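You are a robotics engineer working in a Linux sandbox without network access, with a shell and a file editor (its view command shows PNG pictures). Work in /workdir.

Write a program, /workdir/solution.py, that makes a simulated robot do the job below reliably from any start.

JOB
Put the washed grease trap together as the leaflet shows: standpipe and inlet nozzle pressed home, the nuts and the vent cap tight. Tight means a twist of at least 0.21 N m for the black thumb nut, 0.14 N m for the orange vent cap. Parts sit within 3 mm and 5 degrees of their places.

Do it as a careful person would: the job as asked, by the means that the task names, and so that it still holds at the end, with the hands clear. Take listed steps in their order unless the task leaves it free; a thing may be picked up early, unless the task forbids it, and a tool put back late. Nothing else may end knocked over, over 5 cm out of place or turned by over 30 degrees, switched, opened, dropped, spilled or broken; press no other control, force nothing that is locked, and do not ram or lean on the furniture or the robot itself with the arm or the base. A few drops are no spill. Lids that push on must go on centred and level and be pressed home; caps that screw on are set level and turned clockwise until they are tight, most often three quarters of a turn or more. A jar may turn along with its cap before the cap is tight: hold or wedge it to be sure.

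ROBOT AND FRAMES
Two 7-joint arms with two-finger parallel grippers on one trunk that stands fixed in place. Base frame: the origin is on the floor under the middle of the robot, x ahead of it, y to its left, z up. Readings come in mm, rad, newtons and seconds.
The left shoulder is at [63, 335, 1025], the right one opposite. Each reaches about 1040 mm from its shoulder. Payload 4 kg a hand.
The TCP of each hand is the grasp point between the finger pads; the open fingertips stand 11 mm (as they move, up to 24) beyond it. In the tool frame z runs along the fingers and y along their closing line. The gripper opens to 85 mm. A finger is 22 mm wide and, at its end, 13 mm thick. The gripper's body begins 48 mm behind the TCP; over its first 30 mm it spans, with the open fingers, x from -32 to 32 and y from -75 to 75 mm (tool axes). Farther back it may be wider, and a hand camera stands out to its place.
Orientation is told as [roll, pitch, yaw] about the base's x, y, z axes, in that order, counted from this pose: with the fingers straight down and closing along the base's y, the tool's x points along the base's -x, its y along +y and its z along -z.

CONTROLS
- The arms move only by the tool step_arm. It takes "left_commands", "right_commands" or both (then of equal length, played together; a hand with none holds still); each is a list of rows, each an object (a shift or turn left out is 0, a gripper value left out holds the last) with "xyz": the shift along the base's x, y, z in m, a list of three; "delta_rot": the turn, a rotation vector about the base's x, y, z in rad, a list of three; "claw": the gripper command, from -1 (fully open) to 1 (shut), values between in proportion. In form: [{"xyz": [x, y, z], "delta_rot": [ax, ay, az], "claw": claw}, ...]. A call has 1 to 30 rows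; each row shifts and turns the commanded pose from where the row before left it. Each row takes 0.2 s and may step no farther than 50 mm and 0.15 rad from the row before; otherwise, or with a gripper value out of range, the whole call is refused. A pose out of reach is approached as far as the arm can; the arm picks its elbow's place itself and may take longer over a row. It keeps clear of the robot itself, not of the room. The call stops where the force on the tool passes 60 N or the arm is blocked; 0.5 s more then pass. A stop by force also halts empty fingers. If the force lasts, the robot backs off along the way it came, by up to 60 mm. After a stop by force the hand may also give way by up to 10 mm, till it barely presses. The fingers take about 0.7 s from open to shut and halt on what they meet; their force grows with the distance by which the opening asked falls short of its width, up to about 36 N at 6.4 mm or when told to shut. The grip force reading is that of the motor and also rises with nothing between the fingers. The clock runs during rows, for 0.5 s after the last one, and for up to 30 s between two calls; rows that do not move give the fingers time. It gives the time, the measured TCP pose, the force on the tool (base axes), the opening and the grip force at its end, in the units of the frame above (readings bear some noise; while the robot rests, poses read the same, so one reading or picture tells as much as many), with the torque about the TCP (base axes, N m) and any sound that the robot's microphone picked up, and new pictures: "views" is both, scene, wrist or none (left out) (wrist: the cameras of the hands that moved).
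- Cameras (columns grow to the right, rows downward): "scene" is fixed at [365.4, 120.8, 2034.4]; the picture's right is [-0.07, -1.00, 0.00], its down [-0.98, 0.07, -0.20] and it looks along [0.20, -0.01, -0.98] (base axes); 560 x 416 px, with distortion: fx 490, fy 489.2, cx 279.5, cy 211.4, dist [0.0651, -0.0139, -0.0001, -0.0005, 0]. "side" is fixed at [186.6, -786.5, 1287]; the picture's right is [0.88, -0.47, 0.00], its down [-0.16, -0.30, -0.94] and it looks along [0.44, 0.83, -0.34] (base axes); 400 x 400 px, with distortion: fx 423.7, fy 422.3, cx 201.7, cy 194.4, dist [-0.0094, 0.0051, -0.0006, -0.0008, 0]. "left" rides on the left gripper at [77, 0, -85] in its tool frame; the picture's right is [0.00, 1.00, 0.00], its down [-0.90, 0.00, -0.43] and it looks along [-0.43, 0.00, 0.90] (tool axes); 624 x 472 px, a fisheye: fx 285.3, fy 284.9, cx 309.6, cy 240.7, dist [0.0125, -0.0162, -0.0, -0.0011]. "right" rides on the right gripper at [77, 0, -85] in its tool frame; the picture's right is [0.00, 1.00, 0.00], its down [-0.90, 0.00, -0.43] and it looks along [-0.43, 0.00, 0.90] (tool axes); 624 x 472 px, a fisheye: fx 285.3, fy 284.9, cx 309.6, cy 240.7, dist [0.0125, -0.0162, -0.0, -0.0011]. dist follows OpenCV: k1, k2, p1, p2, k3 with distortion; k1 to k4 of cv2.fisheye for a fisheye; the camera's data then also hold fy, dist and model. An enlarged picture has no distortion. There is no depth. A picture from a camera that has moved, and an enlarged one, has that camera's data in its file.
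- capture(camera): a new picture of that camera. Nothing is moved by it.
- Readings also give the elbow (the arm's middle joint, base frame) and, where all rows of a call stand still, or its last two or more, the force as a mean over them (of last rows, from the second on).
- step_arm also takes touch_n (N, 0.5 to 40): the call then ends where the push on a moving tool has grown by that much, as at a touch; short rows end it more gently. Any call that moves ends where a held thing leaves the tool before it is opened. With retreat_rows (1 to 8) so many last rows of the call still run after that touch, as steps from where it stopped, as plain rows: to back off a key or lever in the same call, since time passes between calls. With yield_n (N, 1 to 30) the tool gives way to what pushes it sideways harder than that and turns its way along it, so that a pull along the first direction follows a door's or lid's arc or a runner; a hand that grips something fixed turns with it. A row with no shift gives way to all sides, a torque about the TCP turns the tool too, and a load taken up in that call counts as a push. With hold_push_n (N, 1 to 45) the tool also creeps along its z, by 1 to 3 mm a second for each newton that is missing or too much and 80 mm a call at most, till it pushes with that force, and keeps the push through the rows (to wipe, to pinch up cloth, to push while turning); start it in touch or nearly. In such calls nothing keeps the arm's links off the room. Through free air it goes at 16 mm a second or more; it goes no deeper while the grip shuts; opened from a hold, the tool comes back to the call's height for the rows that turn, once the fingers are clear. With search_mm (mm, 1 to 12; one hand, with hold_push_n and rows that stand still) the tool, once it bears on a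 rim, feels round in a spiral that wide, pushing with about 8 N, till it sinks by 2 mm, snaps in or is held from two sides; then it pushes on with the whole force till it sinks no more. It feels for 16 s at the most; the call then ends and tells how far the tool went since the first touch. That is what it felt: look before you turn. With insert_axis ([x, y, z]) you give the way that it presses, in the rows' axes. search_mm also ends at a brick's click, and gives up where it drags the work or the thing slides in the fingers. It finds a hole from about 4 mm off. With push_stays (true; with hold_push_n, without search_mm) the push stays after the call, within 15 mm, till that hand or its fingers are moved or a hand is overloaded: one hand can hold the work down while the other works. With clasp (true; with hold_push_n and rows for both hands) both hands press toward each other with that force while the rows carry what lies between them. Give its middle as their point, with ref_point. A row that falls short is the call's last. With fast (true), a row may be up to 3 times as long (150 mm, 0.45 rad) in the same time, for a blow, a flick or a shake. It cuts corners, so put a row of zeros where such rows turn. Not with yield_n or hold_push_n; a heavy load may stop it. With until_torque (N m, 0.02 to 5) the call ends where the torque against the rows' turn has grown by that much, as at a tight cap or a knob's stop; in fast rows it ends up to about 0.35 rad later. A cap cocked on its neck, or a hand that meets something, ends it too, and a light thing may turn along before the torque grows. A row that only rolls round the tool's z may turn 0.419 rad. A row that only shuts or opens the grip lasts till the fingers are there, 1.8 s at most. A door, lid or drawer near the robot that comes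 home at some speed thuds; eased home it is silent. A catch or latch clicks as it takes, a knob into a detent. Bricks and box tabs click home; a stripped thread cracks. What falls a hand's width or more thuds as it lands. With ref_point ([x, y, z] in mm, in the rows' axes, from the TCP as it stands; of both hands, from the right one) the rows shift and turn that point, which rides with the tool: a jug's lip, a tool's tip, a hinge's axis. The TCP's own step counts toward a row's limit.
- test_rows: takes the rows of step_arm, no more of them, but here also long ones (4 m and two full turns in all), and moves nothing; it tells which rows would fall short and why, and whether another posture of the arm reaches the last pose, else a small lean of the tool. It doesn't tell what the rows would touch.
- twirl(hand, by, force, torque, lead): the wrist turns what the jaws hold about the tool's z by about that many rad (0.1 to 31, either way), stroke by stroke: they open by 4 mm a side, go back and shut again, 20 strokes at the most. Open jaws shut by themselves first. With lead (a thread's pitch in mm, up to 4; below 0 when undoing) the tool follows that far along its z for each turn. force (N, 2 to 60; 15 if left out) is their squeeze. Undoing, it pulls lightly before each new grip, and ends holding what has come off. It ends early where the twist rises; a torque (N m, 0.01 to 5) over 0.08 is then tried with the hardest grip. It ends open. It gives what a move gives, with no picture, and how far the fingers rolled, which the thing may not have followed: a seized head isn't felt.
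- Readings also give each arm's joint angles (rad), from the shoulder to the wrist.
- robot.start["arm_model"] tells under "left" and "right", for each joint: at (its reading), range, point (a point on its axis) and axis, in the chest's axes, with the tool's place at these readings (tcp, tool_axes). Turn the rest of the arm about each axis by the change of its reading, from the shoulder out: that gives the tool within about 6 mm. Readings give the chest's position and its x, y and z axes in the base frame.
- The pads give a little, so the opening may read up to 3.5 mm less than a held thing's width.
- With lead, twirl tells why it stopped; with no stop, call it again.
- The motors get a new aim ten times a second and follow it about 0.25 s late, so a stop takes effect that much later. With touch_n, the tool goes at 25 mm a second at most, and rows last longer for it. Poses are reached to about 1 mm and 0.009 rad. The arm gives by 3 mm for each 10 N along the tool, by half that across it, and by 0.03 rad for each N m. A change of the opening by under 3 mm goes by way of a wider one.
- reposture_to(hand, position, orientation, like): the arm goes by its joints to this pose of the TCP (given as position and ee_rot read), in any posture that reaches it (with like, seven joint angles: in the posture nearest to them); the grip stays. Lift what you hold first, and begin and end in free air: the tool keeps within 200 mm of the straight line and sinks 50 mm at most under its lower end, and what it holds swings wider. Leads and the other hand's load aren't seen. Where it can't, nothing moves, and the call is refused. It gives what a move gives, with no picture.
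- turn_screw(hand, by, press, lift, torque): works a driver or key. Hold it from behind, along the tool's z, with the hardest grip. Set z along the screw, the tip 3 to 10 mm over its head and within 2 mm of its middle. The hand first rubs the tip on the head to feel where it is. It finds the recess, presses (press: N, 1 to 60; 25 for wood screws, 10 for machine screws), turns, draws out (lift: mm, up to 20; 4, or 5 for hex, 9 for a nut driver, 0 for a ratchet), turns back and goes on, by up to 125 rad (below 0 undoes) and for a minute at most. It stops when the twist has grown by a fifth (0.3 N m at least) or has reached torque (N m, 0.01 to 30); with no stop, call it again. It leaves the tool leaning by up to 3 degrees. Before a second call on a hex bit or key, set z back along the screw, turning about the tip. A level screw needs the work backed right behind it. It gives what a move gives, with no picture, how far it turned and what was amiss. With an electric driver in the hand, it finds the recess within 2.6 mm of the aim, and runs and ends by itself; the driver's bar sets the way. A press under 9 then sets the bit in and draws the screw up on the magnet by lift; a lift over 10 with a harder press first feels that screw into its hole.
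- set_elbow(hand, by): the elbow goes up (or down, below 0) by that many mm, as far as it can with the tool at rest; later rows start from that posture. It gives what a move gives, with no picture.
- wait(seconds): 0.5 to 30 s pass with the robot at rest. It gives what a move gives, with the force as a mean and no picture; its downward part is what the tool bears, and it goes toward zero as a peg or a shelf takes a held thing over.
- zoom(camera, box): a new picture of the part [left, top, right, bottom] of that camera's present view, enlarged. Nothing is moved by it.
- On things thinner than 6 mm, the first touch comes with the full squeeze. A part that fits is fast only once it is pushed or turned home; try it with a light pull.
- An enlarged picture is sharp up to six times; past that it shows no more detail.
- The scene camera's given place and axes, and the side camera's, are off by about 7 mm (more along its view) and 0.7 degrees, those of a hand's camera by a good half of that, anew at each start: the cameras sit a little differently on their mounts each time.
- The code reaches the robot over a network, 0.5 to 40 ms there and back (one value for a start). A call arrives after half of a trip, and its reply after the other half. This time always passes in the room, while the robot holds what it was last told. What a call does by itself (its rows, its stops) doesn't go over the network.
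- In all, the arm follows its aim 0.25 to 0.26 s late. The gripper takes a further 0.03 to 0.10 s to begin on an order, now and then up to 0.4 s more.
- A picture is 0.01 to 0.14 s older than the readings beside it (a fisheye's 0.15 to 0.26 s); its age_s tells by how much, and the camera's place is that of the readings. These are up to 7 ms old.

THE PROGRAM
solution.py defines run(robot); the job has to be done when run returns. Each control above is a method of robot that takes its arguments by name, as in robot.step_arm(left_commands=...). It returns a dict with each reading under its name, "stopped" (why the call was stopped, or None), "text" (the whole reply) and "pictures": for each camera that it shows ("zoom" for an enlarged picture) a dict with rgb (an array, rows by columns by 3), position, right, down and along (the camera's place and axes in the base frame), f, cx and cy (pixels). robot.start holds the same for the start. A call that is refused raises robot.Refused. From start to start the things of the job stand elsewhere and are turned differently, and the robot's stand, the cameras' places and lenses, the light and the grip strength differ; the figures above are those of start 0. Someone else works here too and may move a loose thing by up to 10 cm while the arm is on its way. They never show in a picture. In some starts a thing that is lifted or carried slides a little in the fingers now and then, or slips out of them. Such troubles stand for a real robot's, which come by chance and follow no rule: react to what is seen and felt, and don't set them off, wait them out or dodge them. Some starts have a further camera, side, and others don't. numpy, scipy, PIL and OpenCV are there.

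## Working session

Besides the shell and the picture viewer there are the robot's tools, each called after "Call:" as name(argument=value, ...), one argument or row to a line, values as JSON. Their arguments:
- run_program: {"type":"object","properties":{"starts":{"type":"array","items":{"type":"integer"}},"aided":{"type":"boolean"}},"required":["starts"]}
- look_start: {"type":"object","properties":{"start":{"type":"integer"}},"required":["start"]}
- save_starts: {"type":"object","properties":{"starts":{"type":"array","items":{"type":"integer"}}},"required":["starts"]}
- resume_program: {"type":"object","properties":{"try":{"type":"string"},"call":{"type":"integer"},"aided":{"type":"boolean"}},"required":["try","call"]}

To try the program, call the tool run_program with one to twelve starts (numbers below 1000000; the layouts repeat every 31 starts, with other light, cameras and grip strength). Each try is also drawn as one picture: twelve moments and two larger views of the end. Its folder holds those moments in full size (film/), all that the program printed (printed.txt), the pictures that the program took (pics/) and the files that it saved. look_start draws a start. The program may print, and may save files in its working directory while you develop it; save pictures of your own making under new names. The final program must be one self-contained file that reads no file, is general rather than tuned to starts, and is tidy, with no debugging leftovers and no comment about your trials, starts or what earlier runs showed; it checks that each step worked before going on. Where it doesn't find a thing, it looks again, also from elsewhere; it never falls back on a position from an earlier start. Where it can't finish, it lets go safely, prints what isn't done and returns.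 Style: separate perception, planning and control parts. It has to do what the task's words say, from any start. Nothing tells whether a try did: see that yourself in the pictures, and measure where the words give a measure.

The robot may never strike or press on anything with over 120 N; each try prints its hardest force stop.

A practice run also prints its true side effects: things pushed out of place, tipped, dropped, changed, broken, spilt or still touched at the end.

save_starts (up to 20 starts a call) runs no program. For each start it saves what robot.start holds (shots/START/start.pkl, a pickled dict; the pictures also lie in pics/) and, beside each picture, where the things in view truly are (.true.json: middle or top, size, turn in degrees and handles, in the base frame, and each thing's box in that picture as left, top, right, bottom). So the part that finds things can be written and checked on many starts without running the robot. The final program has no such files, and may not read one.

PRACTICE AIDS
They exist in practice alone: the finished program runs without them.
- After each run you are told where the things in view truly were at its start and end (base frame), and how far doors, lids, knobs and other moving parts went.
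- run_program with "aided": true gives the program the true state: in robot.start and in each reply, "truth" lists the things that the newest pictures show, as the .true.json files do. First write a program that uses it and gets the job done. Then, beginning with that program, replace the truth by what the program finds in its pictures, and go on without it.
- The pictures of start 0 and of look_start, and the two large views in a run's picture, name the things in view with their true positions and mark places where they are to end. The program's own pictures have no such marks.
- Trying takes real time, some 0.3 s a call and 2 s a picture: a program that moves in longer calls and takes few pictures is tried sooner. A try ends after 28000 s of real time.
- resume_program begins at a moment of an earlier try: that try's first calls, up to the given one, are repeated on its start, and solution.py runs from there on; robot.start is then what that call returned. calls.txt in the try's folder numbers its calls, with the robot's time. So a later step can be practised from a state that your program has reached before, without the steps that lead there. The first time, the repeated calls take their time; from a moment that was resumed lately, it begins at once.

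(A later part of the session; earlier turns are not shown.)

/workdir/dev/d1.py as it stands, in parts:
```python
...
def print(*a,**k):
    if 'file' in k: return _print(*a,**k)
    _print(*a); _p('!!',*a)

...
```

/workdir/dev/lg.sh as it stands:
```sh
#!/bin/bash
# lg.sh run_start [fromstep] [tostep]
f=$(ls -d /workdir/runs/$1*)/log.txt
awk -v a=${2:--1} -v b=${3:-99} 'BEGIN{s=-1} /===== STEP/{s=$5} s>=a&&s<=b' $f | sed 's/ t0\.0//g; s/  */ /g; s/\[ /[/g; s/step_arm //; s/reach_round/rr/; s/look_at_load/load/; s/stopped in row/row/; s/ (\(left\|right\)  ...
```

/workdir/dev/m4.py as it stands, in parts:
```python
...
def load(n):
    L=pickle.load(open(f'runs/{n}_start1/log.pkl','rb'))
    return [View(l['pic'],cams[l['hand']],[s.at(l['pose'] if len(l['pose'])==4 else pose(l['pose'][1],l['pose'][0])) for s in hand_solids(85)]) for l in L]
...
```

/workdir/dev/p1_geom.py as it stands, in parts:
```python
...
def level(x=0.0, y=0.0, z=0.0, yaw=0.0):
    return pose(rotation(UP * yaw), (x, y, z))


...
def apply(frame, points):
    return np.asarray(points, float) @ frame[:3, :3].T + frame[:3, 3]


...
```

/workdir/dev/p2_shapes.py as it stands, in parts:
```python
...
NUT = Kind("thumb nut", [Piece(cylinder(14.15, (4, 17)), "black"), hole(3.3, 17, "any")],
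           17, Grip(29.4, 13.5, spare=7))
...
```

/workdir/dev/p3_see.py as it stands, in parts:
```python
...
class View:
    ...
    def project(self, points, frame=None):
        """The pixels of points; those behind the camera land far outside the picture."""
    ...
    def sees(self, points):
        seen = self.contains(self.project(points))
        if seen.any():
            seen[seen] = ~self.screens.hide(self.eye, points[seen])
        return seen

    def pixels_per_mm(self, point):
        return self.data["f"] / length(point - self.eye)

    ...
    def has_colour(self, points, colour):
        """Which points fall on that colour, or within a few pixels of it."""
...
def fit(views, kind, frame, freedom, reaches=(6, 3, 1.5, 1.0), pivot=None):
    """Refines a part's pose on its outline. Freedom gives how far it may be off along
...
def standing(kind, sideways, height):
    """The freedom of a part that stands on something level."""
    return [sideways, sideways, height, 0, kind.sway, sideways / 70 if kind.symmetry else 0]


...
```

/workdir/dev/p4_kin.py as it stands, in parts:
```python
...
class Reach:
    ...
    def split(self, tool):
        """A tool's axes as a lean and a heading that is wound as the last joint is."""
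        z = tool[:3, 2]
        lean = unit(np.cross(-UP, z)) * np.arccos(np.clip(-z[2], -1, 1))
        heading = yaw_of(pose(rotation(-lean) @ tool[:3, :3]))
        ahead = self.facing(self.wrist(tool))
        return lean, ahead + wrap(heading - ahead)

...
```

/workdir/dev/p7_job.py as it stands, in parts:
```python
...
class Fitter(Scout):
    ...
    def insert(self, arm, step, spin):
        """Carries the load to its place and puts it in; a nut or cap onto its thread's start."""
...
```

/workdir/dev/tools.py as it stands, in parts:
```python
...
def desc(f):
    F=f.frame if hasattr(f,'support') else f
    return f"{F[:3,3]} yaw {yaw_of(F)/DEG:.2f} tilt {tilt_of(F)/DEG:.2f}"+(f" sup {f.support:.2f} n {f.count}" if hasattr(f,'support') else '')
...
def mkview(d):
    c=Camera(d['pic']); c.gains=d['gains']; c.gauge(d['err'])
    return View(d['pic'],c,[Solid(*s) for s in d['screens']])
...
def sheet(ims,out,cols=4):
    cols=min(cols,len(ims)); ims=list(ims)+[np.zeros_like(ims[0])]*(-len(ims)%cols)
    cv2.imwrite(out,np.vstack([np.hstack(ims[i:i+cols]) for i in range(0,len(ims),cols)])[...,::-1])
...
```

Call:
run_program(
  starts=[0,5,6,7,18,14],
  aided=true,
)

```text
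start 0: the program ran to its end; ended at 2150 s after 1250 calls; force stops 0; side effects: none; picture: runs/025_start0/film.png
truly, at the start (base frame, mm): steel grease trap tank middle [670.0, 80.0, 912.0], turned 83.0 degrees; green baffle middle [632.0, -143.0, 901.0], turned -90.0 degrees; yellow baffle middle [632.0, -233.0, 901.0], turned -90.0 degrees; green baffle middle [632.0, -188.0, 901.0], turned -90.0 degrees; red siphon bell middle [619.0, -279.0, 870.0], turned 112.0 degrees; steel strainer basket middle [760.0, -188.0, 875.0], turned 7.0 degrees; grey trap lid middle [760.0, 415.0, 859.0], turned -90.0 degrees; white standpipe middle [752.0, -325.0, 888.0], turned -90.0 degrees; black thumb nut middle [602.0, 408.0, 852.0], turned 175.0 degrees; black thumb nut middle [577.0, 283.0, 852.0], turned 79.0 degrees; black thumb nut middle [607.0, 619.0, 848.0], turned -52.0 degrees; black thumb nut middle [660.0, 623.0, 848.0], turned -170.0 degrees; blue inlet nozzle middle [624.0, -397.0, 867.0], turned 77.0 degrees; orange vent cap middle [523.0, 512.0, 849.0], turned 178.0 degrees; grey draining tray middle [692.0, -245.0, 857.0], turned -90.0 degrees
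truly, at the end (base frame, mm): steel grease trap tank middle [669.0, 80.0, 912.0], turned 83.0 degrees; green baffle middle [664.0, 46.0, 904.0], turned -97.0 degrees; yellow baffle middle [670.0, 84.0, 904.0], turned -97.0 degrees; green baffle middle [675.0, 122.0, 904.0], turned -97.0 degrees; red siphon bell middle [680.0, 169.0, 916.0], turned -135.0 degrees; steel strainer basket middle [658.0, -2.0, 926.0], turned -97.0 degrees; grey trap lid middle [668.0, 80.0, 980.0], turned 83.0 degrees; white standpipe middle [680.0, 168.0, 891.0], turned 158.0 degrees; black thumb nut middle [599.0, 195.0, 978.0], turned 109.0 degrees; black thumb nut middle [739.0, -34.0, 978.0], turned 132.0 degrees; black thumb nut middle [572.0, -13.0, 978.0], turned 180.0 degrees; black thumb nut middle [765.0, 174.0, 978.0], turned 108.0 degrees; blue inlet nozzle middle [658.0, -3.0, 996.0], turned 100.0 degrees; orange vent cap middle [679.0, 167.0, 982.0], turned 155.0 degrees

start 5: the program ran to its end; ended at 2165 s after 1288 calls; force stops 0; side effects: none; picture: runs/025_start5/film.png
truly, at the start (base frame, mm): steel grease trap tank middle [611.0, 34.0, 912.0], turned -92.0 degrees; green baffle middle [582.0, -193.0, 901.0], turned -90.0 degrees; yellow baffle middle [582.0, -283.0, 901.0], turned -90.0 degrees; green baffle middle [582.0, -238.0, 901.0], turned -90.0 degrees; red siphon bell middle [539.0, -493.0, 866.0], turned -3.0 degrees; steel strainer basket middle [732.0, -250.0, 875.0], turned 0.0 degrees; grey trap lid middle [710.0, 365.0, 859.0], turned -90.0 degrees; white standpipe middle [831.0, -299.0, 884.0], turned 8.0 degrees; black thumb nut middle [516.0, 292.0, 852.0], turned 111.0 degrees; black thumb nut middle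 [474.0, 220.0, 848.0], turned 126.0 degrees; black thumb nut middle [516.0, 390.0, 852.0], turned -68.0 degrees; black thumb nut middle [615.0, 617.0, 848.0], turned 168.0 degrees; blue inlet nozzle middle [482.0, -401.0, 867.0], turned -33.0 degrees; orange vent cap middle [581.0, 412.0, 853.0], turned 64.0 degrees; blue draining tray middle [652.0, 365.0, 846.0], turned -90.0 degrees
truly, at the end (base frame, mm): steel grease trap tank middle [611.0, 34.0, 912.0], turned -92.0 degrees; green baffle middle [612.0, 67.0, 904.0], turned -92.0 degrees; yellow baffle middle [611.0, 30.0, 904.0], turned -93.0 degrees; green baffle middle [609.0, -9.0, 904.0], turned -93.0 degrees; red siphon bell middle [606.0, -53.0, 916.0], turned 99.0 degrees; steel strainer basket middle [613.0, 117.0, 926.0], turned -92.0 degrees; grey trap lid middle [610.0, 34.0, 980.0], turned -93.0 degrees; white standpipe middle [607.0, -54.0, 891.0], turned 95.0 degrees; black thumb nut middle [531.0, 142.0, 978.0], turned 41.0 degrees; black thumb nut middle [522.0, -68.0, 978.0], turned 27.0 degrees; black thumb nut middle [690.0, -75.0, 978.0], turned -136.0 degrees; black thumb nut middle [699.0, 135.0, 978.0], turned 68.0 degrees; blue inlet nozzle middle [614.0, 117.0, 996.0], turned -21.0 degrees; orange vent cap middle [606.0, -54.0, 982.0], turned 33.0 degrees
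the vent cap is not between the fingers; looking again

start 6: the program ran to its end; ended at 1727 s after 952 calls; force stops 0; side effects: none; picture: runs/025_start6/film.png
truly, at the start (base frame, mm): steel grease trap tank middle [618.0, -12.0, 912.0], turned -89.0 degrees; green baffle middle [582.0, -243.0, 901.0], turned -90.0 degrees; yellow baffle middle [582.0, -333.0, 901.0], turned -90.0 degrees; green baffle middle [582.0, -288.0, 901.0], turned -90.0 degrees; red siphon bell middle [606.0, -411.0, 870.0], turned -143.0 degrees; steel strainer basket middle [725.0, -330.0, 875.0], turned 4.0 degrees; grey trap lid middle [710.0, 315.0, 859.0], turned -90.0 degrees; white standpipe middle [722.0, -458.0, 888.0], turned 115.0 degrees; black thumb nut middle [471.0, 411.0, 848.0], turned 83.0 degrees; black thumb nut middle [550.0, 405.0, 852.0], turned 36.0 degrees; black thumb nut middle [542.0, 315.0, 852.0], turned -90.0 degrees; black thumb nut middle [584.0, 180.0, 852.0], turned -91.0 degrees; blue inlet nozzle middle [539.0, -429.0, 871.0], turned 169.0 degrees; orange vent cap middle [619.0, 533.0, 849.0], turned 104.0 degrees; blue draining tray middle [652.0, 315.0, 846.0], turned -90.0 degrees
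truly, at the end (base frame, mm): steel grease trap tank middle [617.0, -12.0, 912.0], turned -89.0 degrees; green baffle middle [617.0, 22.0, 904.0], turned -89.0 degrees; yellow baffle middle [617.0, -16.0, 904.0], turned -89.0 degrees; green baffle middle [617.0, -54.0, 904.0], turned -89.0 degrees; red siphon bell middle [619.0, -101.0, 916.0], turned -14.0 degrees; steel strainer basket middle [615.0, 71.0, 926.0], turned 90.0 degrees; grey trap lid middle [616.0, -12.0, 980.0], turned -89.0 degrees; white standpipe middle [618.0, -100.0, 891.0], turned -140.0 degrees; black thumb nut middle [471.0, 411.0, 848.0], turned 83.0 degrees; black thumb nut middle [699.0, 94.0, 978.0], turned -47.0 degrees; black thumb nut middle [703.0, -116.0, 978.0], turned 174.0 degrees; black thumb nut middle [531.0, 92.0, 978.0], turned 100.0 degrees; blue inlet nozzle middle [539.0, -429.0, 871.0], turned 169.0 degrees; orange vent cap middle [619.0, 533.0, 849.0], turned 104.0 degrees
truly, parts that move: spray bottle trigger turns from 0 (shut) to 20 (open) degrees: -0 at the start, -0 to -0 on the way, -0 at the end
the siphon bell or something beside it was touched too early; looking again
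the thumb nut or something beside it was touched too early; looking again
the thumb nut is not where it was; looking again
no hand can take the thumb nut to its place; trying again
no hand can take the thumb nut to its place; trying again
no hand can take the thumb nut to its place; trying again
Stopped: no hand can take the thumb nut to its place. Not done: thumb nut, vent cap, inlet nozzle.

start 7: the program ran to its end; ended at 2051 s after 1220 calls; force stops 0; side effects: none; picture: runs/025_start7/film.png
truly, at the start (base frame, mm): steel grease trap tank middle [618.0, -69.0, 912.0], turned -89.0 degrees; green baffle middle [582.0, -293.0, 901.0], turned -90.0 degrees; yellow baffle middle [582.0, -383.0, 901.0], turned -90.0 degrees; green baffle middle [582.0, -338.0, 901.0], turned -90.0 degrees; red siphon bell middle [622.0, -460.0, 870.0], turned -90.0 degrees; steel strainer basket middle [732.0, -350.0, 875.0], turned 0.0 degrees; grey trap lid middle [710.0, 265.0, 859.0], turned -90.0 degrees; white standpipe middle [731.0, -458.0, 888.0], turned -58.0 degrees; black thumb nut middle [507.0, 384.0, 852.0], turned -162.0 degrees; black thumb nut middle [584.0, 234.0, 852.0], turned -6.0 degrees; black thumb nut middle [474.0, 227.0, 848.0], turned -78.0 degrees; black thumb nut middle [537.0, 482.0, 848.0], turned -133.0 degrees; blue inlet nozzle middle [609.0, -572.0, 867.0], turned 102.0 degrees; orange vent cap middle [568.0, 367.0, 853.0], turned 92.0 degrees; blue draining tray middle [652.0, 265.0, 846.0], turned -90.0 degrees
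truly, at the end (base frame, mm): steel grease trap tank middle [617.0, -68.0, 912.0], turned -89.0 degrees; green baffle middle [617.0, -34.0, 904.0], turned -88.0 degrees; yellow baffle middle [618.0, -73.0, 904.0], turned -89.0 degrees; green baffle middle [619.0, -110.0, 904.0], turned -89.0 degrees; red siphon bell middle [619.0, -156.0, 916.0], turned 16.0 degrees; steel strainer basket middle [616.0, 16.0, 926.0], turned 92.0 degrees; grey trap lid middle [618.0, -68.0, 980.0], turned -89.0 degrees; white standpipe middle [619.0, -156.0, 891.0], turned 78.0 degrees; black thumb nut middle [699.0, 38.0, 978.0], turned 123.0 degrees; black thumb nut middle [703.0, -172.0, 978.0], turned -71.0 degrees; black thumb nut middle [531.0, 35.0, 978.0], turned -148.0 degrees; black thumb nut middle [535.0, -175.0, 978.0], turned 102.0 degrees; blue inlet nozzle middle [616.0, 15.0, 996.0], turned 166.0 degrees; orange vent cap middle [620.0, -156.0, 982.0], turned 78.0 degrees

start 18: the program ran to its end; ended at 2081 s after 1240 calls; force stops 0; side effects: none; picture: runs/025_start18/film.png
truly, at the start (base frame, mm): steel grease trap tank middle [576.0, 30.0, 912.0], turned -89.0 degrees; green baffle middle [582.0, -193.0, 901.0], turned -90.0 degrees; yellow baffle middle [582.0, -283.0, 901.0], turned -90.0 degrees; green baffle middle [582.0, -238.0, 901.0], turned -90.0 degrees; red siphon bell middle [647.0, -390.0, 870.0], turned 116.0 degrees; steel strainer basket middle [732.0, -250.0, 875.0], turned 0.0 degrees; grey trap lid middle [710.0, 365.0, 859.0], turned -90.0 degrees; white standpipe middle [867.0, -397.0, 884.0], turned 19.0 degrees; black thumb nut middle [508.0, 230.0, 852.0], turned -57.0 degrees; black thumb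 nut middle [581.0, 246.0, 852.0], turned 57.0 degrees; black thumb nut middle [472.0, 438.0, 848.0], turned 114.0 degrees; black thumb nut middle [560.0, 427.0, 852.0], turned 39.0 degrees; blue inlet nozzle middle [516.0, -354.0, 871.0], turned -22.0 degrees; orange vent cap middle [562.0, 364.0, 853.0], turned -140.0 degrees
truly, at the end (base frame, mm): steel grease trap tank middle [576.0, 30.0, 912.0], turned -89.0 degrees; green baffle middle [576.0, 64.0, 904.0], turned -89.0 degrees; yellow baffle middle [576.0, 26.0, 904.0], turned -89.0 degrees; green baffle middle [578.0, -13.0, 904.0], turned -89.0 degrees; steel strainer basket middle [576.0, 114.0, 926.0], turned -89.0 degrees; grey trap lid middle [576.0, 29.0, 980.0], turned -89.0 degrees; white standpipe middle [578.0, -58.0, 891.0], turned -75.0 degrees; black thumb nut middle [490.0, 133.0, 978.0], turned -79.0 degrees; black thumb nut middle [662.0, -74.0, 978.0], turned 51.0 degrees; black thumb nut middle [494.0, -77.0, 978.0], turned 31.0 degrees; black thumb nut middle [658.0, 136.0, 978.0], turned -13.0 degrees; blue inlet nozzle middle [574.0, 112.0, 996.0], turned 9.0 degrees; orange vent cap middle [578.0, -59.0, 982.0], turned 176.0 degrees
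the siphon bell is not between the fingers; looking again

start 14: the program ran to its end; ended at 146 s after 64 calls; force stops 0; side effects: none; picture: runs/025_start14/film.png
truly, at the start (base frame, mm): steel grease trap tank middle [415.0, 574.0, 912.0], turned -42.0 degrees; green baffle middle [548.0, 416.0, 901.0], turned -45.0 degrees; yellow baffle middle [612.0, 353.0, 901.0], turned -45.0 degrees; green baffle middle [580.0, 384.0, 901.0], turned -45.0 degrees; red siphon bell middle [658.0, 267.0, 870.0], turned 66.0 degrees; steel strainer basket middle [694.0, 482.0, 875.0], turned 45.0 degrees; grey trap lid middle [244.0, 902.0, 859.0], turned -45.0 degrees; white standpipe middle [823.0, 403.0, 888.0], turned 67.0 degrees; black thumb nut middle [112.0, 803.0, 852.0], turned 130.0 degrees; black thumb nut middle [182.0, 630.0, 848.0], turned 177.0 degrees; black thumb nut middle [148.0, 753.0, 852.0], turned 22.0 degrees; black thumb nut middle [-54.0, 934.0, 848.0], turned -44.0 degrees; blue inlet nozzle middle [785.0, 355.0, 871.0], turned 76.0 degrees; orange vent cap middle [19.0, 967.0, 849.0], turned -38.0 degrees
truly, at the end (base frame, mm): steel grease trap tank middle [415.0, 574.0, 912.0], turned -42.0 degrees; green baffle middle [548.0, 416.0, 901.0], turned -45.0 degrees; yellow baffle middle [612.0, 353.0, 901.0], turned -45.0 degrees; green baffle middle [580.0, 384.0, 901.0], turned -45.0 degrees; red siphon bell middle [658.0, 267.0, 870.0], turned 66.0 degrees; steel strainer basket middle [694.0, 482.0, 875.0], turned 45.0 degrees; grey trap lid middle [244.0, 902.0, 859.0], turned -45.0 degrees; white standpipe middle [823.0, 403.0, 888.0], turned 67.0 degrees; black thumb nut middle [112.0, 803.0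, 852.0], turned 130.0 degrees; black thumb nut middle [182.0, 630.0, 848.0], turned 177.0 degrees; black thumb nut middle [148.0, 753.0, 852.0], turned 22.0 degrees; black thumb nut middle [-54.0, 934.0, 848.0], turned -44.0 degrees; blue inlet nozzle middle [785.0, 355.0, 871.0], turned 76.0 degrees; orange vent cap middle [19.0, 967.0, 849.0], turned -38.0 degrees
Stopped: the right arm does not get where it should. Not done: green baffle, yellow baffle, green baffle, standpipe, siphon bell, strainer basket, lid, thumb nut, thumb nut, thumb nut, thumb nut, vent cap, inlet nozzle.
```

```bash
cd /workdir; grep -h PROBE runs/025_start*/log.txt | cut -d' ' -f4- | cut -c1-260; grep -h "heard" runs/025_start*/log.txt | cut -d'#' -f2 | sort | uniq -c | cut -c1-150; echo; dev/lg.sh 025_start14; grep "WOUND\|SHORT\|repost" runs/025_start{0,5,6,7,18}/log.txt | cut -c1-170
```

```text
thumb nut 25 36.0 |y136 0.25/136 0.12/136 0.51/135 0.25/135 0.11/135 0.45/135 |y135 0.26/134 0.04/134 0.42/134 0.37/133 0.17/133 0.34/133 |y133 0.25/133 0.09/133 0.48/133 0.30/132 0.23/132 0.30/132
thumb nut 0 36.0 |y119 0.57/114 0.31/113 0.20/113 0.36/113 0.36/113 0.31/112 |y112 0.35/112 0.32/112 0.20/111 0.22/111 0.39/111 0.33/111 |y111 0.40/110 0.37/110 0.25/110 0.27/110 0.41/109 0.23/109
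thumb nut 0 36.2 |y-176 0.57/-176 0.39/-176 0.17/-177 0.41/-177 0.40/-177 0.18/-177 |y-177 0.44/-178 0.29/-178 0.12/-178 0.28/-178 0.35/-179 0.22/-179 |y-179 0.44/-179 0.46/-179 0.16/-180 0.27/-180 0.43/180 0.25/180
thumb nut 35 35.9 |y113 0.40/113 0.41/112 0.21/112 0.19/112 0.51/111 0.27/111 |y111 0.34/111 0.37/111 0.28/110 -0.02/110 0.56/110 0.32/110 |y110 0.30/110 0.43/109 0.32/109 0.12/109 0.45/109 0.34/108
vent cap 0 35.8 |y156 0.35/155 0.16/155 0.48/155 0.31/155 0.18/155 0.41/155 |y155 0.26/155 0.16/155 0.48/155 0.40/155 0.22/155 0.40/155 |y155 0.31/155 0.18/155 0.55/155 0.33/155 0.22/155 0.41/155
thumb nut 0 23.5 |y-76 0.31/-76 0.17/-76 0.05/-76 0.31/-76 0.26/-77 0.12/-77 |y-77 0.38/-77 0.25/-77 0.12/-77 0.34/-77 0.31/-78 0.17/-78 |y-78 0.40/-78 0.28/-78 0.12/-78 0.28/-79 0.31/-79 0.13/-79
thumb nut 0 23.1 |y55 0.08/55 0.35/55 0.17/54 0.13/54 0.35/54 0.22/54 |y54 0.06/54 0.26/53 0.18/53 0.05/53 0.35/53 0.26/52 |y52 0.02/52 0.36/52 0.28/52 0.10/52 0.31/52 0.29/51
thumb nut 0 24.0 |y-9 0.24/-9 0.14/-10 0.14/-10 0.32/-10 0.27/-10 0.17/-10 |y-10 0.32/-11 0.25/-11 0.13/-11 0.34/-11 0.22/-12 0.23/-12 |y-12 0.25/-12 0.25/-12 0.17/-12 0.28/-12 0.27/-13 0.16/-13
thumb nut 0 23.6 |y34 0.22/34 0.06/34 0.32/33 0.24/33 0.09/33 0.21/33 |y33 0.17/33 0.12/33 0.37/33 0.22/32 0.04/32 0.10/32 |y32 0.26/32 0.12/32 0.29/32 0.31/31 0.23/31 0.04/31
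vent cap 0 24.3 |y177 0.32/176 0.22/176 0.12/176 0.15/176 0.28/176 0.17/176 |y176 0.28/176 0.26/176 0.11/176 0.10/176 0.33/176 0.21/176 |y176 0.33/176 0.28/176 0.17/176 0.17/176 0.31/176 0.17/176
thumb nut 0 44.9 |y49 0.56/46 0.42/46 0.17/46 0.49/46 0.52/45 0.15/45 |y45 0.65/45 0.44/44 0.22/44 0.36/44 0.57/43 0.31/43 |y43 0.24/43 0.57/42 0.36/42 0.25/42 0.50/42 0.44/41
thumb nut 30 44.3 |y-129 -0.09/-129 0.51/-130 0.16/-133 0.19/-133 0.09/-133 0.68/-133 |y-133 0.21/-134 0.15/-134 0.59/-134 0.19/-135 0.11/-135 0.57/-135 |y-135 0.08/-135 0.19/-135 0.62/-136 0.25/-136 0.16/-136 0.58/-136
thumb nut 15 44.8 |y83 0.59/79 0.70/72 0.34/72 0.23/72 0.53/72 0.53/71 |y71 0.10/71 0.67/71 0.54/70 0.26/70 0.39/70 0.59/69 |y69 0.22/69 0.53/69 0.55/69 0.33/68 0.28/68 0.61/68
thumb nut 0 45.5 |y33 0.58/32 0.29/32 0.17/31 0.75/31 0.48/31 0.21/30 |y30 0.61/30 0.43/30 0.14/30 0.66/29 0.37/29 0.25/29 |y29 0.71/28 0.32/28 0.23/28 0.53/28 0.43/27 0.21/27
vent cap 0 44.6 |y33 0.45/33 0.56/33 0.28/33 0.36/33 0.52/33 0.44/33 |y33 0.50/33 0.48/33 0.28/33 0.37/33 0.51/33 0.41/33 |y33 0.45/33 0.57/33 0.28/33 0.33/33 0.43/33 0.41/33
thumb nut 0 38.5 |y109 0.65/109 0.62/105 0.41/105 0.04/105 0.57/104 0.45/104 |y104 0.33/104 0.63/103 0.35/103 0.25/103 0.65/102 0.44/102 |y102 0.25/102 0.60/101 0.44/101 0.24/101 0.36/100 0.50/100
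thumb nut 25 38.7 |y-180 0.36/180 0.32/179 0.23/179 0.61/179 0.55/178 0.28/178 |y178 0.75/178 0.36/177 0.32/177 0.31/177 0.48/176 0.36/176 |y176 0.65/176 0.49/175 0.33/175 0.46/175 0.56/174 0.39/174
thumb nut 30 38.4 |y-33 0.50/-38 0.33/-38 0.17/-38 0.67/-40 0.53/-41 0.35/-41 |y-41 0.51/-43 0.40/-43 0.33/-44 0.55/-44 0.57/-44 0.35/-45 |y-45 0.69/-45 0.58/-45 0.20/-46 0.27/-46 0.67/-46 0.39/-47
thumb nut 0 30.4 |y-140 0.24/-140 0.56/-144 0.39/-145 0.17/-145 0.32/-145 0.40/-145 |y-145 0.18/-146 0.39/-146 0.38/-146 0.24/-146 0.25/-146 0.45/-147 |y-147 0.25/-147 0.43/-147 0.45/-148 0.25/-148 -0.01/-148 0.48/-148
thumb nut 10 29.9 |y-64 0.38/-66 0.30/-66 0.13/-66 0.53/-67 0.36/-67 0.18/-67 |y-67 0.41/-68 0.32/-68 0.19/-68 0.48/-68 0.40/-69 0.27/-69 |y-69 0.41/-69 0.32/-70 0.22/-70 0.39/-70 0.40/-70 0.30/-71
thumb nut 25 30.1 |y127 0.22/127 0.35/127 0.13/127 0.08/127 0.44/126 0.40/126 |y126 0.29/126 0.45/126 0.20/125 0.20/125 0.45/125 0.35/125 |y125 0.01/124 0.40/124 0.27/124 0.26/124 0.25/124 0.34/123
thumb nut 0 29.8 |y106 0.16/106 0.34/105 0.32/105 0.19/105 0.31/105 0.45/104 |y104 0.21/104 0.34/104 0.29/104 0.18/103 0.14/103 0.46/103 |y103 0.22/103 0.43/103 0.35/102 0.27/102 0.10/102 0.38/102
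vent cap 0 30.1 |y78 0.18/78 0.42/78 0.34/78 0.23/78 0.41/78 0.39/78 |y78 0.18/78 0.46/78 0.34/78 0.25/78 0.47/78 0.39/78 |y78 0.22/78 0.41/78 0.27/78 0.23/78 0.47/78 0.34/78
      1  step_arm ['hold_push_n', 'search_mm', 'insert_axis'] the right tool went since the first touch: [-1.0, -1.3, -4.4] heard: snap stopped in row
      8  step_arm ['touch_n'] heard: snap

11/7 c3 reposture left True [-0.2 -0.2 0. 1.7 0. 1.2 0. ]
19/15 c6 reposture right True [-0.2 -0.2 0. 1.7 0. 1.2 0. ]
20/34 c10 search tank: ['(408.4,574.1,842.0) y-42.5 s0.61 n186']
33/47 c14 search tank: ['(412.1,573.2,839.9) y-42.0 s0.94 n186']
120/128 c57 # [] right hand out of reach, approached as far as the arm can: row 17 (row 17: the arm would meet the other arm; short by 3.0 mm and 0.052 rad)
120/128 c57 SHORT right [1.4 1. 0.1 0.6 0.6 0.8 -0.9] (348.9,512.1,1053.5) y44.0 t125.0
125/132 c59 reposture right True [1.8 0.1 0.5 1.4 0.6 0.9 -0.8]
130/136 c60 # [] right hand out of reach, approached as far as the arm can: row 13 (row 13: the arm would meet the other arm; short by 12.0 mm and 0.0 rad)
130/136 c60 SHORT right [1.3 1. -0.4 0.6 1.1 0.9 -1.1] (348.9,512.1,1053.5) y44.0 t125.0
137/141 c62 reposture right True [1.8 0.1 0.4 1.4 0.6 0.9 -0.8]
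140/143 c63 # [] right hand out of reach, approached as far as the arm can: row 13 (row 13: the arm would meet the other arm; short by 22.0 mm and 0.0 rad)
140/143 c63 SHORT right [1.5 1. 0.4 0.7 0.4 0.7 -0.8] (348.9,512.1,1053.5) y44.0 t125.0
140/143 c63 !! Stopped: the right arm does not get where it should. Not done: green baffle, yellow baffle, green baffle, standpipe, siphon bell, strainer basket, lid, thu
146/149 c64 ===== STEP 13 end, MB 210.572
runs/025_start0/log.txt:10/7 c3   reposture left True [-0.2 -0.2  0.   1.7  0.   1.2  0. ]
runs/025_start0/log.txt:19/18 c6   reposture right True [-0.3 -0.2  0.   1.7 -0.   1.2  0. ]
runs/025_start0/log.txt:174/204 c90   SHORT left [ 0.3  0.5 -0.2  1.1  0.1  1.6 -0.1] (538.6,135.3,1076.8) y-22.7 t180.0
runs/025_start0/log.txt:178/207 c92   reposture left True [ 0.3  0.1 -0.1  1.4  0.   1.7  0. ]
runs/025_start5/log.txt:10/8 c3   reposture left True [-0.3 -0.2  0.   1.7 -0.   1.2  0. ]
runs/025_start5/log.txt:18/18 c6   reposture right True [-0.3 -0.2  0.   1.7 -0.   1.2  0. ]
runs/025_start5/log.txt:80/107 c38   SHORT left [-1.1  0.4 -0.8  1.6 -0.8  1.3  1.8] (504.1,309.4,1149.1) y-68.7 t122.0
runs/025_start5/log.txt:83/109 c40   reposture left True [-1.2  0.2 -0.8  1.4 -0.9  1.7  1.5]
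runs/025_start6/log.txt:10/7 c3   reposture left True [-0.3 -0.2 -0.   1.7 -0.   1.2  0. ]
runs/025_start6/log.txt:19/16 c6   reposture right True [-0.2 -0.2  0.1  1.7  0.   1.2  0. ]
runs/025_start6/log.txt:132/147 c65   SHORT left [-0.9  0.4 -0.6  1.6 -0.8  1.3  1.8] (528.1,264.1,1149.1) y-72.4 t122.0
runs/025_start6/log.txt:136/149 c67   reposture left True [-1.   0.1 -0.7  1.4 -0.9  1.7  1.5]
runs/025_start6/log.txt:255/564 c126   SHORT right [-0.5  0.6 -1.1  1.5  0.7  1.2 -0.7] (578.4,-244.9,1027.9) y0.3 t165.0
runs/025_start6/log.txt:261/570 c128   reposture right True [ 0.2  0.1 -0.   1.4  0.   1.4 -0.2]
runs/025_start7/log.txt:10/7 c3   reposture left True [-0.3 -0.2  0.   1.7 -0.   1.2  0. ]
runs/025_start7/log.txt:18/16 c6   reposture right True [-0.3 -0.2  0.   1.7  0.   1.2  0. ]
runs/025_start7/log.txt:150/177 c72   SHORT left [-0.6  0.2 -0.4  1.7  0.   0.9  0.2] (545.7,440.8,1042.4) y-0.0 t160.0
runs/025_start7/log.txt:153/181 c74   reposture left True [-0.3  0.1 -0.   1.4 -0.1  1.3  0.3]
runs/025_start7/log.txt:1884/3699 c1108   SHORT left [ 0.8  0.7  0.8  1.1 -0.6  1.   0.4] (692.1,41.8,1021.2) y-24.9 t155.0
runs/025_start7/log.txt:1890/3706 c1110   reposture left True [0.4 0.1 0.  1.4 0.  1.2 0. ]
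runs/025_start18/log.txt:10/6 c3   reposture left True [-0.3 -0.2  0.   1.7 -0.   1.2  0. ]
runs/025_start18/log.txt:19/15 c6   reposture right True [-0.2 -0.2  0.   1.7  0.   1.2  0. ]
runs/025_start18/log.txt:472/1042 c288   SHORT right [ 0.6  0.8 -0.4  0.7  0.6  2.  -2.3] (578.2,-46.9,1079.9) y-89.4 t152.9
runs/025_start18/log.txt:477/1049 c290   reposture right True [ 0.7  0.1  0.   1.4  0.4  1.9 -2.1]
runs/025_start18/log.txt:510/1130 c318   SHORT right [ 0.8  0.8  0.2  0.7  0.3  1.9 -2.1] (577.7,-46.1,1079.8) y-88.7 t152.1
runs/025_start18/log.txt:514/1136 c320   reposture right True [ 0.9  0.1  0.2  1.4  0.4  1.9 -2.1]
```

```bash
cd /workdir; dev/lg.sh 025_start6 4 4; dev/lg.sh 025_start6 10 10 | head -40
```

```text
465/926 c292 ===== STEP 4 siphon bell at call 292
465/930 c292 PLAN siphon bell (606.0,-410.8,843.3) y90.3 -> (618.7,-100.0,890.0) y-89.1 right head -15 lean 10 cant 0 shy 0.0 end 91 m35
476/944 c296 fit29 rr siphon bell (605.4,-411.4,842.6) y90.3 s1.00 n95 d[-0.6 -0.5 -0.6] | err [-0.6 -0.4 -1.4] t0
479/949 c298 # ['touch_n'] row 7: touch
479/949 c298 !! the siphon bell or something beside it was touched too early; looking again
490/964 c303 @ TRUTH moved red siphon bell [606. -411. 870.] -> [651. -378. 870.] tilt 0
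503/985 c312 search siphon bell: ['(651.5,-377.7,841.1) y90.3 s0.99 n344']
503/989 c312 PLAN siphon bell (651.5,-377.7,841.1) y90.3 -> (618.7,-100.0,890.0) y-89.1 right head -30 lean 0 cant 0 shy 0.0 end 91 m27
512/999 c316 fit30 rr siphon bell (649.9,-378.6,842.6) y90.3 s0.97 n95 d[-1.6 -0.8 1.5] | err [-1.1 -0.6 -1.4] t0
517/1006 c320 fit31 rr siphon bell (650.2,-378.5,843.7) y90.3 s0.99 n190 d[0.3 0. 1.1] | err [-0.8 -0.5 -0.3] t0
517/1006 c320 fit32 rr siphon bell (650.0,-378.3,843.6) y90.3 s1.00 n95 d[-0.1 0.2 -0.1] | err [-1. -0.3 -0.4] t0
520/1009 c322 picked w 43.7 f 38.6
536/1037 c330 fit33 load siphon bell (619.2,-101.1,1006.9) y-149.2 t2.3 s0.83 n164 d[0.1 -0.7 5.3] | err [0.1 -0. -0.1] t0
538/1046 c334 fit34 track_base tank (617.0,-12.1,840.0) y-89.1 s1.00 n150 d[-0.2 -0.1 0. ] | err [-1. -0.1 -0. ] y-0.1 t0
542/1058 c339 fit35 load siphon bell (618.5,-100.3,942.0) y-149.3 t1.9 s0.84 n150 d[0.2 -0.4 0.4] | err [-0.5 0.5 -0.1] t2
551/1075 c349 lower gap -1.5 xy [0.5 -0.3] F [0.4, 0.8, -0.3]
554/1080 c350 # ['touch_n'] row 13: touch
554/1080 c350 lower gap 0.9 xy [0.7 -0.7] F [-0.6, 0.5, 0.5]
561/1095 c359 fit36 check siphon bell (619.3,-102.6,889.2) y-148.8 s0.91 n214 d[0.1 -1.8 -1.7] | err [0.3 -1.6 -0.8] t0
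564/1102 c363 fit37 track_base tank (617.1,-12.1,840.0) y-89.1 s0.98 n236 d[-0.1 -0.1 0. ] | err [-0.9 -0.1 -0. ] y-0.1 t0
1465/2806 c818 ===== STEP 10 thumb nut at call 818
1465/2810 c818 PLAN thumb nut (1004.3,300.0,835.6) y90.3 -> (534.7,-118.8,970.0) y-89.0 None
1465/2814 c818 PLAN thumb nut (724.3,-330.0,844.4) y3.9 -> (534.7,-118.8,970.0) y-89.0 right head 4 lean 10 cant 0 shy 0.0 end 31 m35
1465/2817 c818 PLAN thumb nut (1004.3,300.0,835.6) y90.3 -> (724.3,-330.0,844.4) y3.9 None
1465/2822 c818 PLAN thumb nut (650.2,-378.5,843.7) y90.3 -> (534.7,-118.8,970.0) y-89.0 right head -60 lean 10 cant 0 shy 0.0 end 31 m33
1465/2824 c818 PLAN thumb nut (1004.3,300.0,835.6) y90.3 -> (650.2,-378.5,843.7) y90.3 None
1465/2831 c818 PLAN thumb nut (551.8,215.1,843.5) y-90.1 -> (534.7,-118.8,970.0) y-89.0 left head -15 lean 10 cant 0 shy 0.0 end -44 m35
1465/2835 c818 PLAN thumb nut (1004.3,300.0,835.6) y90.3 -> (551.8,215.1,843.5) y-90.1 left head 0 lean 45 cant 0 shy 0.0 end -90 m30
1498/2861 c822 fit83 rr thumb nut (1004.9,294.8,836.2) y90.3 s0.28 n61 d[0.6 -5.2 0.6] | err [305.9 200.8 -133.3] t0
1498/2861 c822 !! the thumb nut is not where it was; looking again
1520/2892 c836 search thumb nut: ['(1096.3,321.2,843.1) y90.3 s0.51 n244']
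1520/2895 c836 PLAN thumb nut (1096.3,321.2,843.1) y90.3 -> (534.7,-118.8,970.0) y-89.0 None
1520/2899 c836 PLAN thumb nut (724.3,-330.0,844.4) y3.9 -> (534.7,-118.8,970.0) y-89.0 right head 4 lean 10 cant 0 shy 0.0 end 31 m35
1520/2901 c836 PLAN thumb nut (1096.3,321.2,843.1) y90.3 -> (724.3,-330.0,844.4) y3.9 None
1520/2906 c836 PLAN thumb nut (650.2,-378.5,843.7) y90.3 -> (534.7,-118.8,970.0) y-89.0 right head -60 lean 10 cant 0 shy 0.0 end 31 m33
1520/2909 c836 PLAN thumb nut (1096.3,321.2,843.1) y90.3 -> (650.2,-378.5,843.7) y90.3 None
1520/2914 c836 PLAN thumb nut (551.8,215.1,843.5) y-90.1 -> (534.7,-118.8,970.0) y-89.0 left head -15 lean 10 cant 0 shy 0.0 end -44 m35
1520/2918 c836 PLAN thumb nut (1096.3,321.2,843.1) y90.3 -> (551.8,215.1,843.5) y-90.1 None
1520/2924 c836 PLAN thumb nut (651.8,215.0,843.5) y-90.1 -> (534.7,-118.8,970.0) y-89.0 left head -15 lean 10 cant 0 shy 0.0 end -44 m35
1520/2927 c836 PLAN thumb nut (1096.3,321.2,843.1) y90.3 -> (651.8,215.0,843.5) y-90.1 None
1520/2931 c836 PLAN thumb nut (721.8,-458.5,844.5) y90.3 -> (534.7,-118.8,970.0) y-89.0 right head -15 lean 10 cant 0 shy 0.0 end 31 m35
1520/2933 c836 PLAN thumb nut (1096.3,321.2,843.1) y90.3 -> (721.8,-458.5,844.5) y90.3 None
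1520/2938 c836 PLAN thumb nut (751.8,214.9,843.5) y-90.1 -> (534.7,-118.8,970.0) y-89.0 left head -45 lean 10 cant 0 shy 0.0 end -44 m34
1520/2940 c836 PLAN thumb nut (1096.3,321.2,843.1) y90.3 -> (751.8,214.9,843.5) y-90.1 None
1520/2945 c836 PLAN thumb nut (551.9,315.1,843.5) y-90.1 -> (534.7,-118.8,970.0) y-89.0 left head -0 lean 10 cant 0 shy 0.0 end -44 m35
1520/2947 c836 PLAN thumb nut (1096.3,321.2,843.1) y90.3 -> (551.9,315.1,843.5) y-90.1 None
1520/2952 c836 PLAN thumb nut (651.9,315.0,843.5) y-90.1 -> (534.7,-118.8,970.0) y-89.0 left head -0 lean 10 cant 0 shy 0.0 end -44 m35
1520/2954 c836 PLAN thumb nut (1096.3,321.2,843.1) y90.3 -> (651.9,315.0,843.5) y-90.1 None
1520/2958 c836 PLAN thumb nut (710.0,314.9,842.9) y-89.9 -> (534.7,-118.8,970.0) y-89.0 left head 0 lean 10 cant 0 shy 0.0 end -44 m35
1520/2961 c836 PLAN thumb nut (1096.3,321.2,843.1) y90.3 -> (710.0,314.9,842.9) y-89.9 None
1520/2965 c836 PLAN thumb nut (751.9,314.9,843.5) y-90.1 -> (534.7,-118.8,970.0) y-89.0 left head -0 lean 10 cant 0 shy 0.0 end -44 m35
1520/2967 c836 PLAN thumb nut (1096.3,321.2,843.1) y90.3 -> (751.9,314.9,843.5) y-90.1 None
1520/2971 c836 PLAN thumb nut (550.0,404.8,844.8) y90.3 -> (534.7,-118.8,970.0) y-89.0 left head 15 lean 10 cant 0 shy 0.0 end -44 m35
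1520/2973 c836 PLAN thumb nut (1096.3,321.2,843.1) y90.3 -> (550.0,404.8,844.8) y90.3 None
1520/2977 c836 PLAN thumb nut (552.0,415.1,843.5) y-90.1 -> (534.7,-118.8,970.0) y-89.0 left head 15 lean 10 cant 0 shy 0.0 end -44 m35
1520/2980 c836 PLAN thumb nut (1096.3,321.2,843.1) y90.3 -> (552.0,415.1,843.5) y-90.1 None
1520/2984 c836 PLAN thumb nut (652.0,415.0,843.5) y-90.1 -> (534.7,-118.8,970.0) y-89.0 left head 15 lean 10 cant 0 shy 0.0 end -44 m35
1520/2986 c836 PLAN thumb nut (1096.3,321.2,843.1) y90.3 -> (652.0,415.0,843.5) y-90.1 None
1520/2990 c836 PLAN thumb nut (752.0,414.9,843.5) y-90.1 -> (534.7,-118.8,970.0) y-89.0 left head -0 lean 10 cant 0 shy 0.0 end -44 m35
1520/2992 c836 PLAN thumb nut (1096.3,321.2,843.1) y90.3 -> (752.0,414.9,843.5) y-90.1 None
```

```bash
cd /workdir; for s in 0 5 6 7 18; do dev/lg.sh 025_start$s -1 -1 >/dev/null; grep "search thumb\|search vent\|search inlet" runs/025_start$s/log.txt | head -3| cut -d' ' -f4- | sed 's/ y-*[0-9.]* t0.0//g'; done; ls runs/025_start6/survey*; cat > /tmp/a.py <<'E'
import sys; sys.path.insert(0,'/workdir/dev')
from tools import *
f=sorted(glob.glob('/workdir/runs/025_start6/survey*.pkl'),key=lambda s:int(s.split('survey')[1][:-4]))[0]
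V=[mkview(d) for d in pickle.load(open(f,'rb'))]
ims=[]
for p in ((471,411,839.5),(1004.3,300,835.6)):
    F=level(*p)
    vs=[v for v in V if v.sees(apply(F,[[0,0,15]]))[0]]
    vs=sorted(vs,key=lambda v:-v.pixels_per_mm(F[:3,3]))[:5]
    for v in vs:
        r=fit([v],NUT,F,standing(NUT,3,1)); print(desc(r),v.pixels_per_mm(F[:3,3]), v.has_colour(apply(F,[NUT.spot]),'black'))
        c=v.project(apply(F,[0,0,10])); M=np.array([[3,0,140-3*c[0]],[0,3,140-3*c[1]]]); ims.append(cv2.warpAffine(v.data['rgb'],M,(280,280),flags=cv2.INTER_CUBIC))
    ims+=[np.zeros((280,280,3),np.uint8)]*(5-len(vs))
sheet(ims,'/workdir/v/f.png',5)
E
python3 /tmp/a.py
```

```text
search inlet nozzle: ['(624.6,-395.7,838.5) s0.93 n387']
search vent cap: ['(522.3,512.7,839.1) s0.92 n86']
search thumb nut: ['(660.4,623.6,840.4) s0.95 n213', '(606.5,620.4,840.2) s0.96 n183', '(577.6,283.7,844.3) s0.96 n169', '(602.3,408.9,843.3) s0.94 n183']
search inlet nozzle: ['(481.8,-400.9,839.6) s0.86 n360']
search vent cap: ['(581.0,412.3,843.6) s0.65 n200']
search thumb nut: ['(615.4,617.6,839.4) s0.94 n245', '(516.2,292.4,843.7) s0.93 n184', '(516.3,390.6,843.9) s0.92 n183']
search inlet nozzle: ['(538.9,-429.0,843.9) s0.89 n403']
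search vent cap: ['(619.1,533.8,838.9) s0.99 n200']
search thumb nut: ['(542.4,314.9,843.1) s0.92 n198', '(584.5,179.7,840.9) s0.92 n183', '(550.4,405.3,842.7) s0.90 n197', '(1004.3,300.0,835.6) s0.53 n122']
search inlet nozzle: ['(609.0,-571.7,840.3) s0.99 n391']
search vent cap: ['(567.9,366.9,843.9) s0.77 n149']
search thumb nut: ['(584.3,234.2,843.9) s0.92 n227', '(537.1,482.2,839.8) s0.91 n183', '(473.8,227.0,839.5) s0.87 n165', '(507.4,384.2,844.2) s0.86 n183']
search inlet nozzle: ['(516.3,-353.4,843.8) s0.83 n350']
search vent cap: ['(562.0,364.3,843.7) s0.68 n200']
search thumb nut: ['(581.3,246.1,843.6) s0.98 n223', '(560.2,427.3,843.7) s0.95 n244', '(471.8,438.6,840.0) s0.80 n196', '(508.5,230.0,844.1) s0.73 n130']
runs/025_start6/survey121.pkl
runs/025_start6/survey312.pkl
runs/025_start6/survey466.pkl
runs/025_start6/survey836.pkl
[471.65 411.48 839.55] yaw 0.00 tilt 0.00 sup 0.59 n 61 0.9859644115257762 [ True]
[471.61 411.53 839.08] yaw 0.00 tilt 0.00 sup 0.84 n 61 0.9099817270604841 [ True]
[470.6  411.13 839.57] yaw 0.00 tilt 0.00 sup 0.67 n 61 0.8198347790367295 [ True]
[470.96 412.35 839.41] yaw 0.00 tilt 0.00 sup 0.91 n 44 0.7668362095423708 [ True]
[471.76 411.08 840.1 ] yaw 0.00 tilt 0.00 sup 0.79 n 61 0.4853736516783882 [ True]
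[1003.49  299.79  835.84] yaw 0.00 tilt 0.00 sup 0.43 n 61 0.5019579559058553 [ True]
[1004.86  299.91  835.53] yaw 0.00 tilt 0.00 sup 0.66 n 61 0.492252742994446 [ True]
[1001.53  299.44  835.36] yaw 0.00 tilt 0.00 sup 0.39 n 61 0.4185729741701482 [ True]
[1004.61  308.75  837.4 ] yaw 0.00 tilt 0.00 sup 0.51 n 61 0.34554997233193413 [ True]
```

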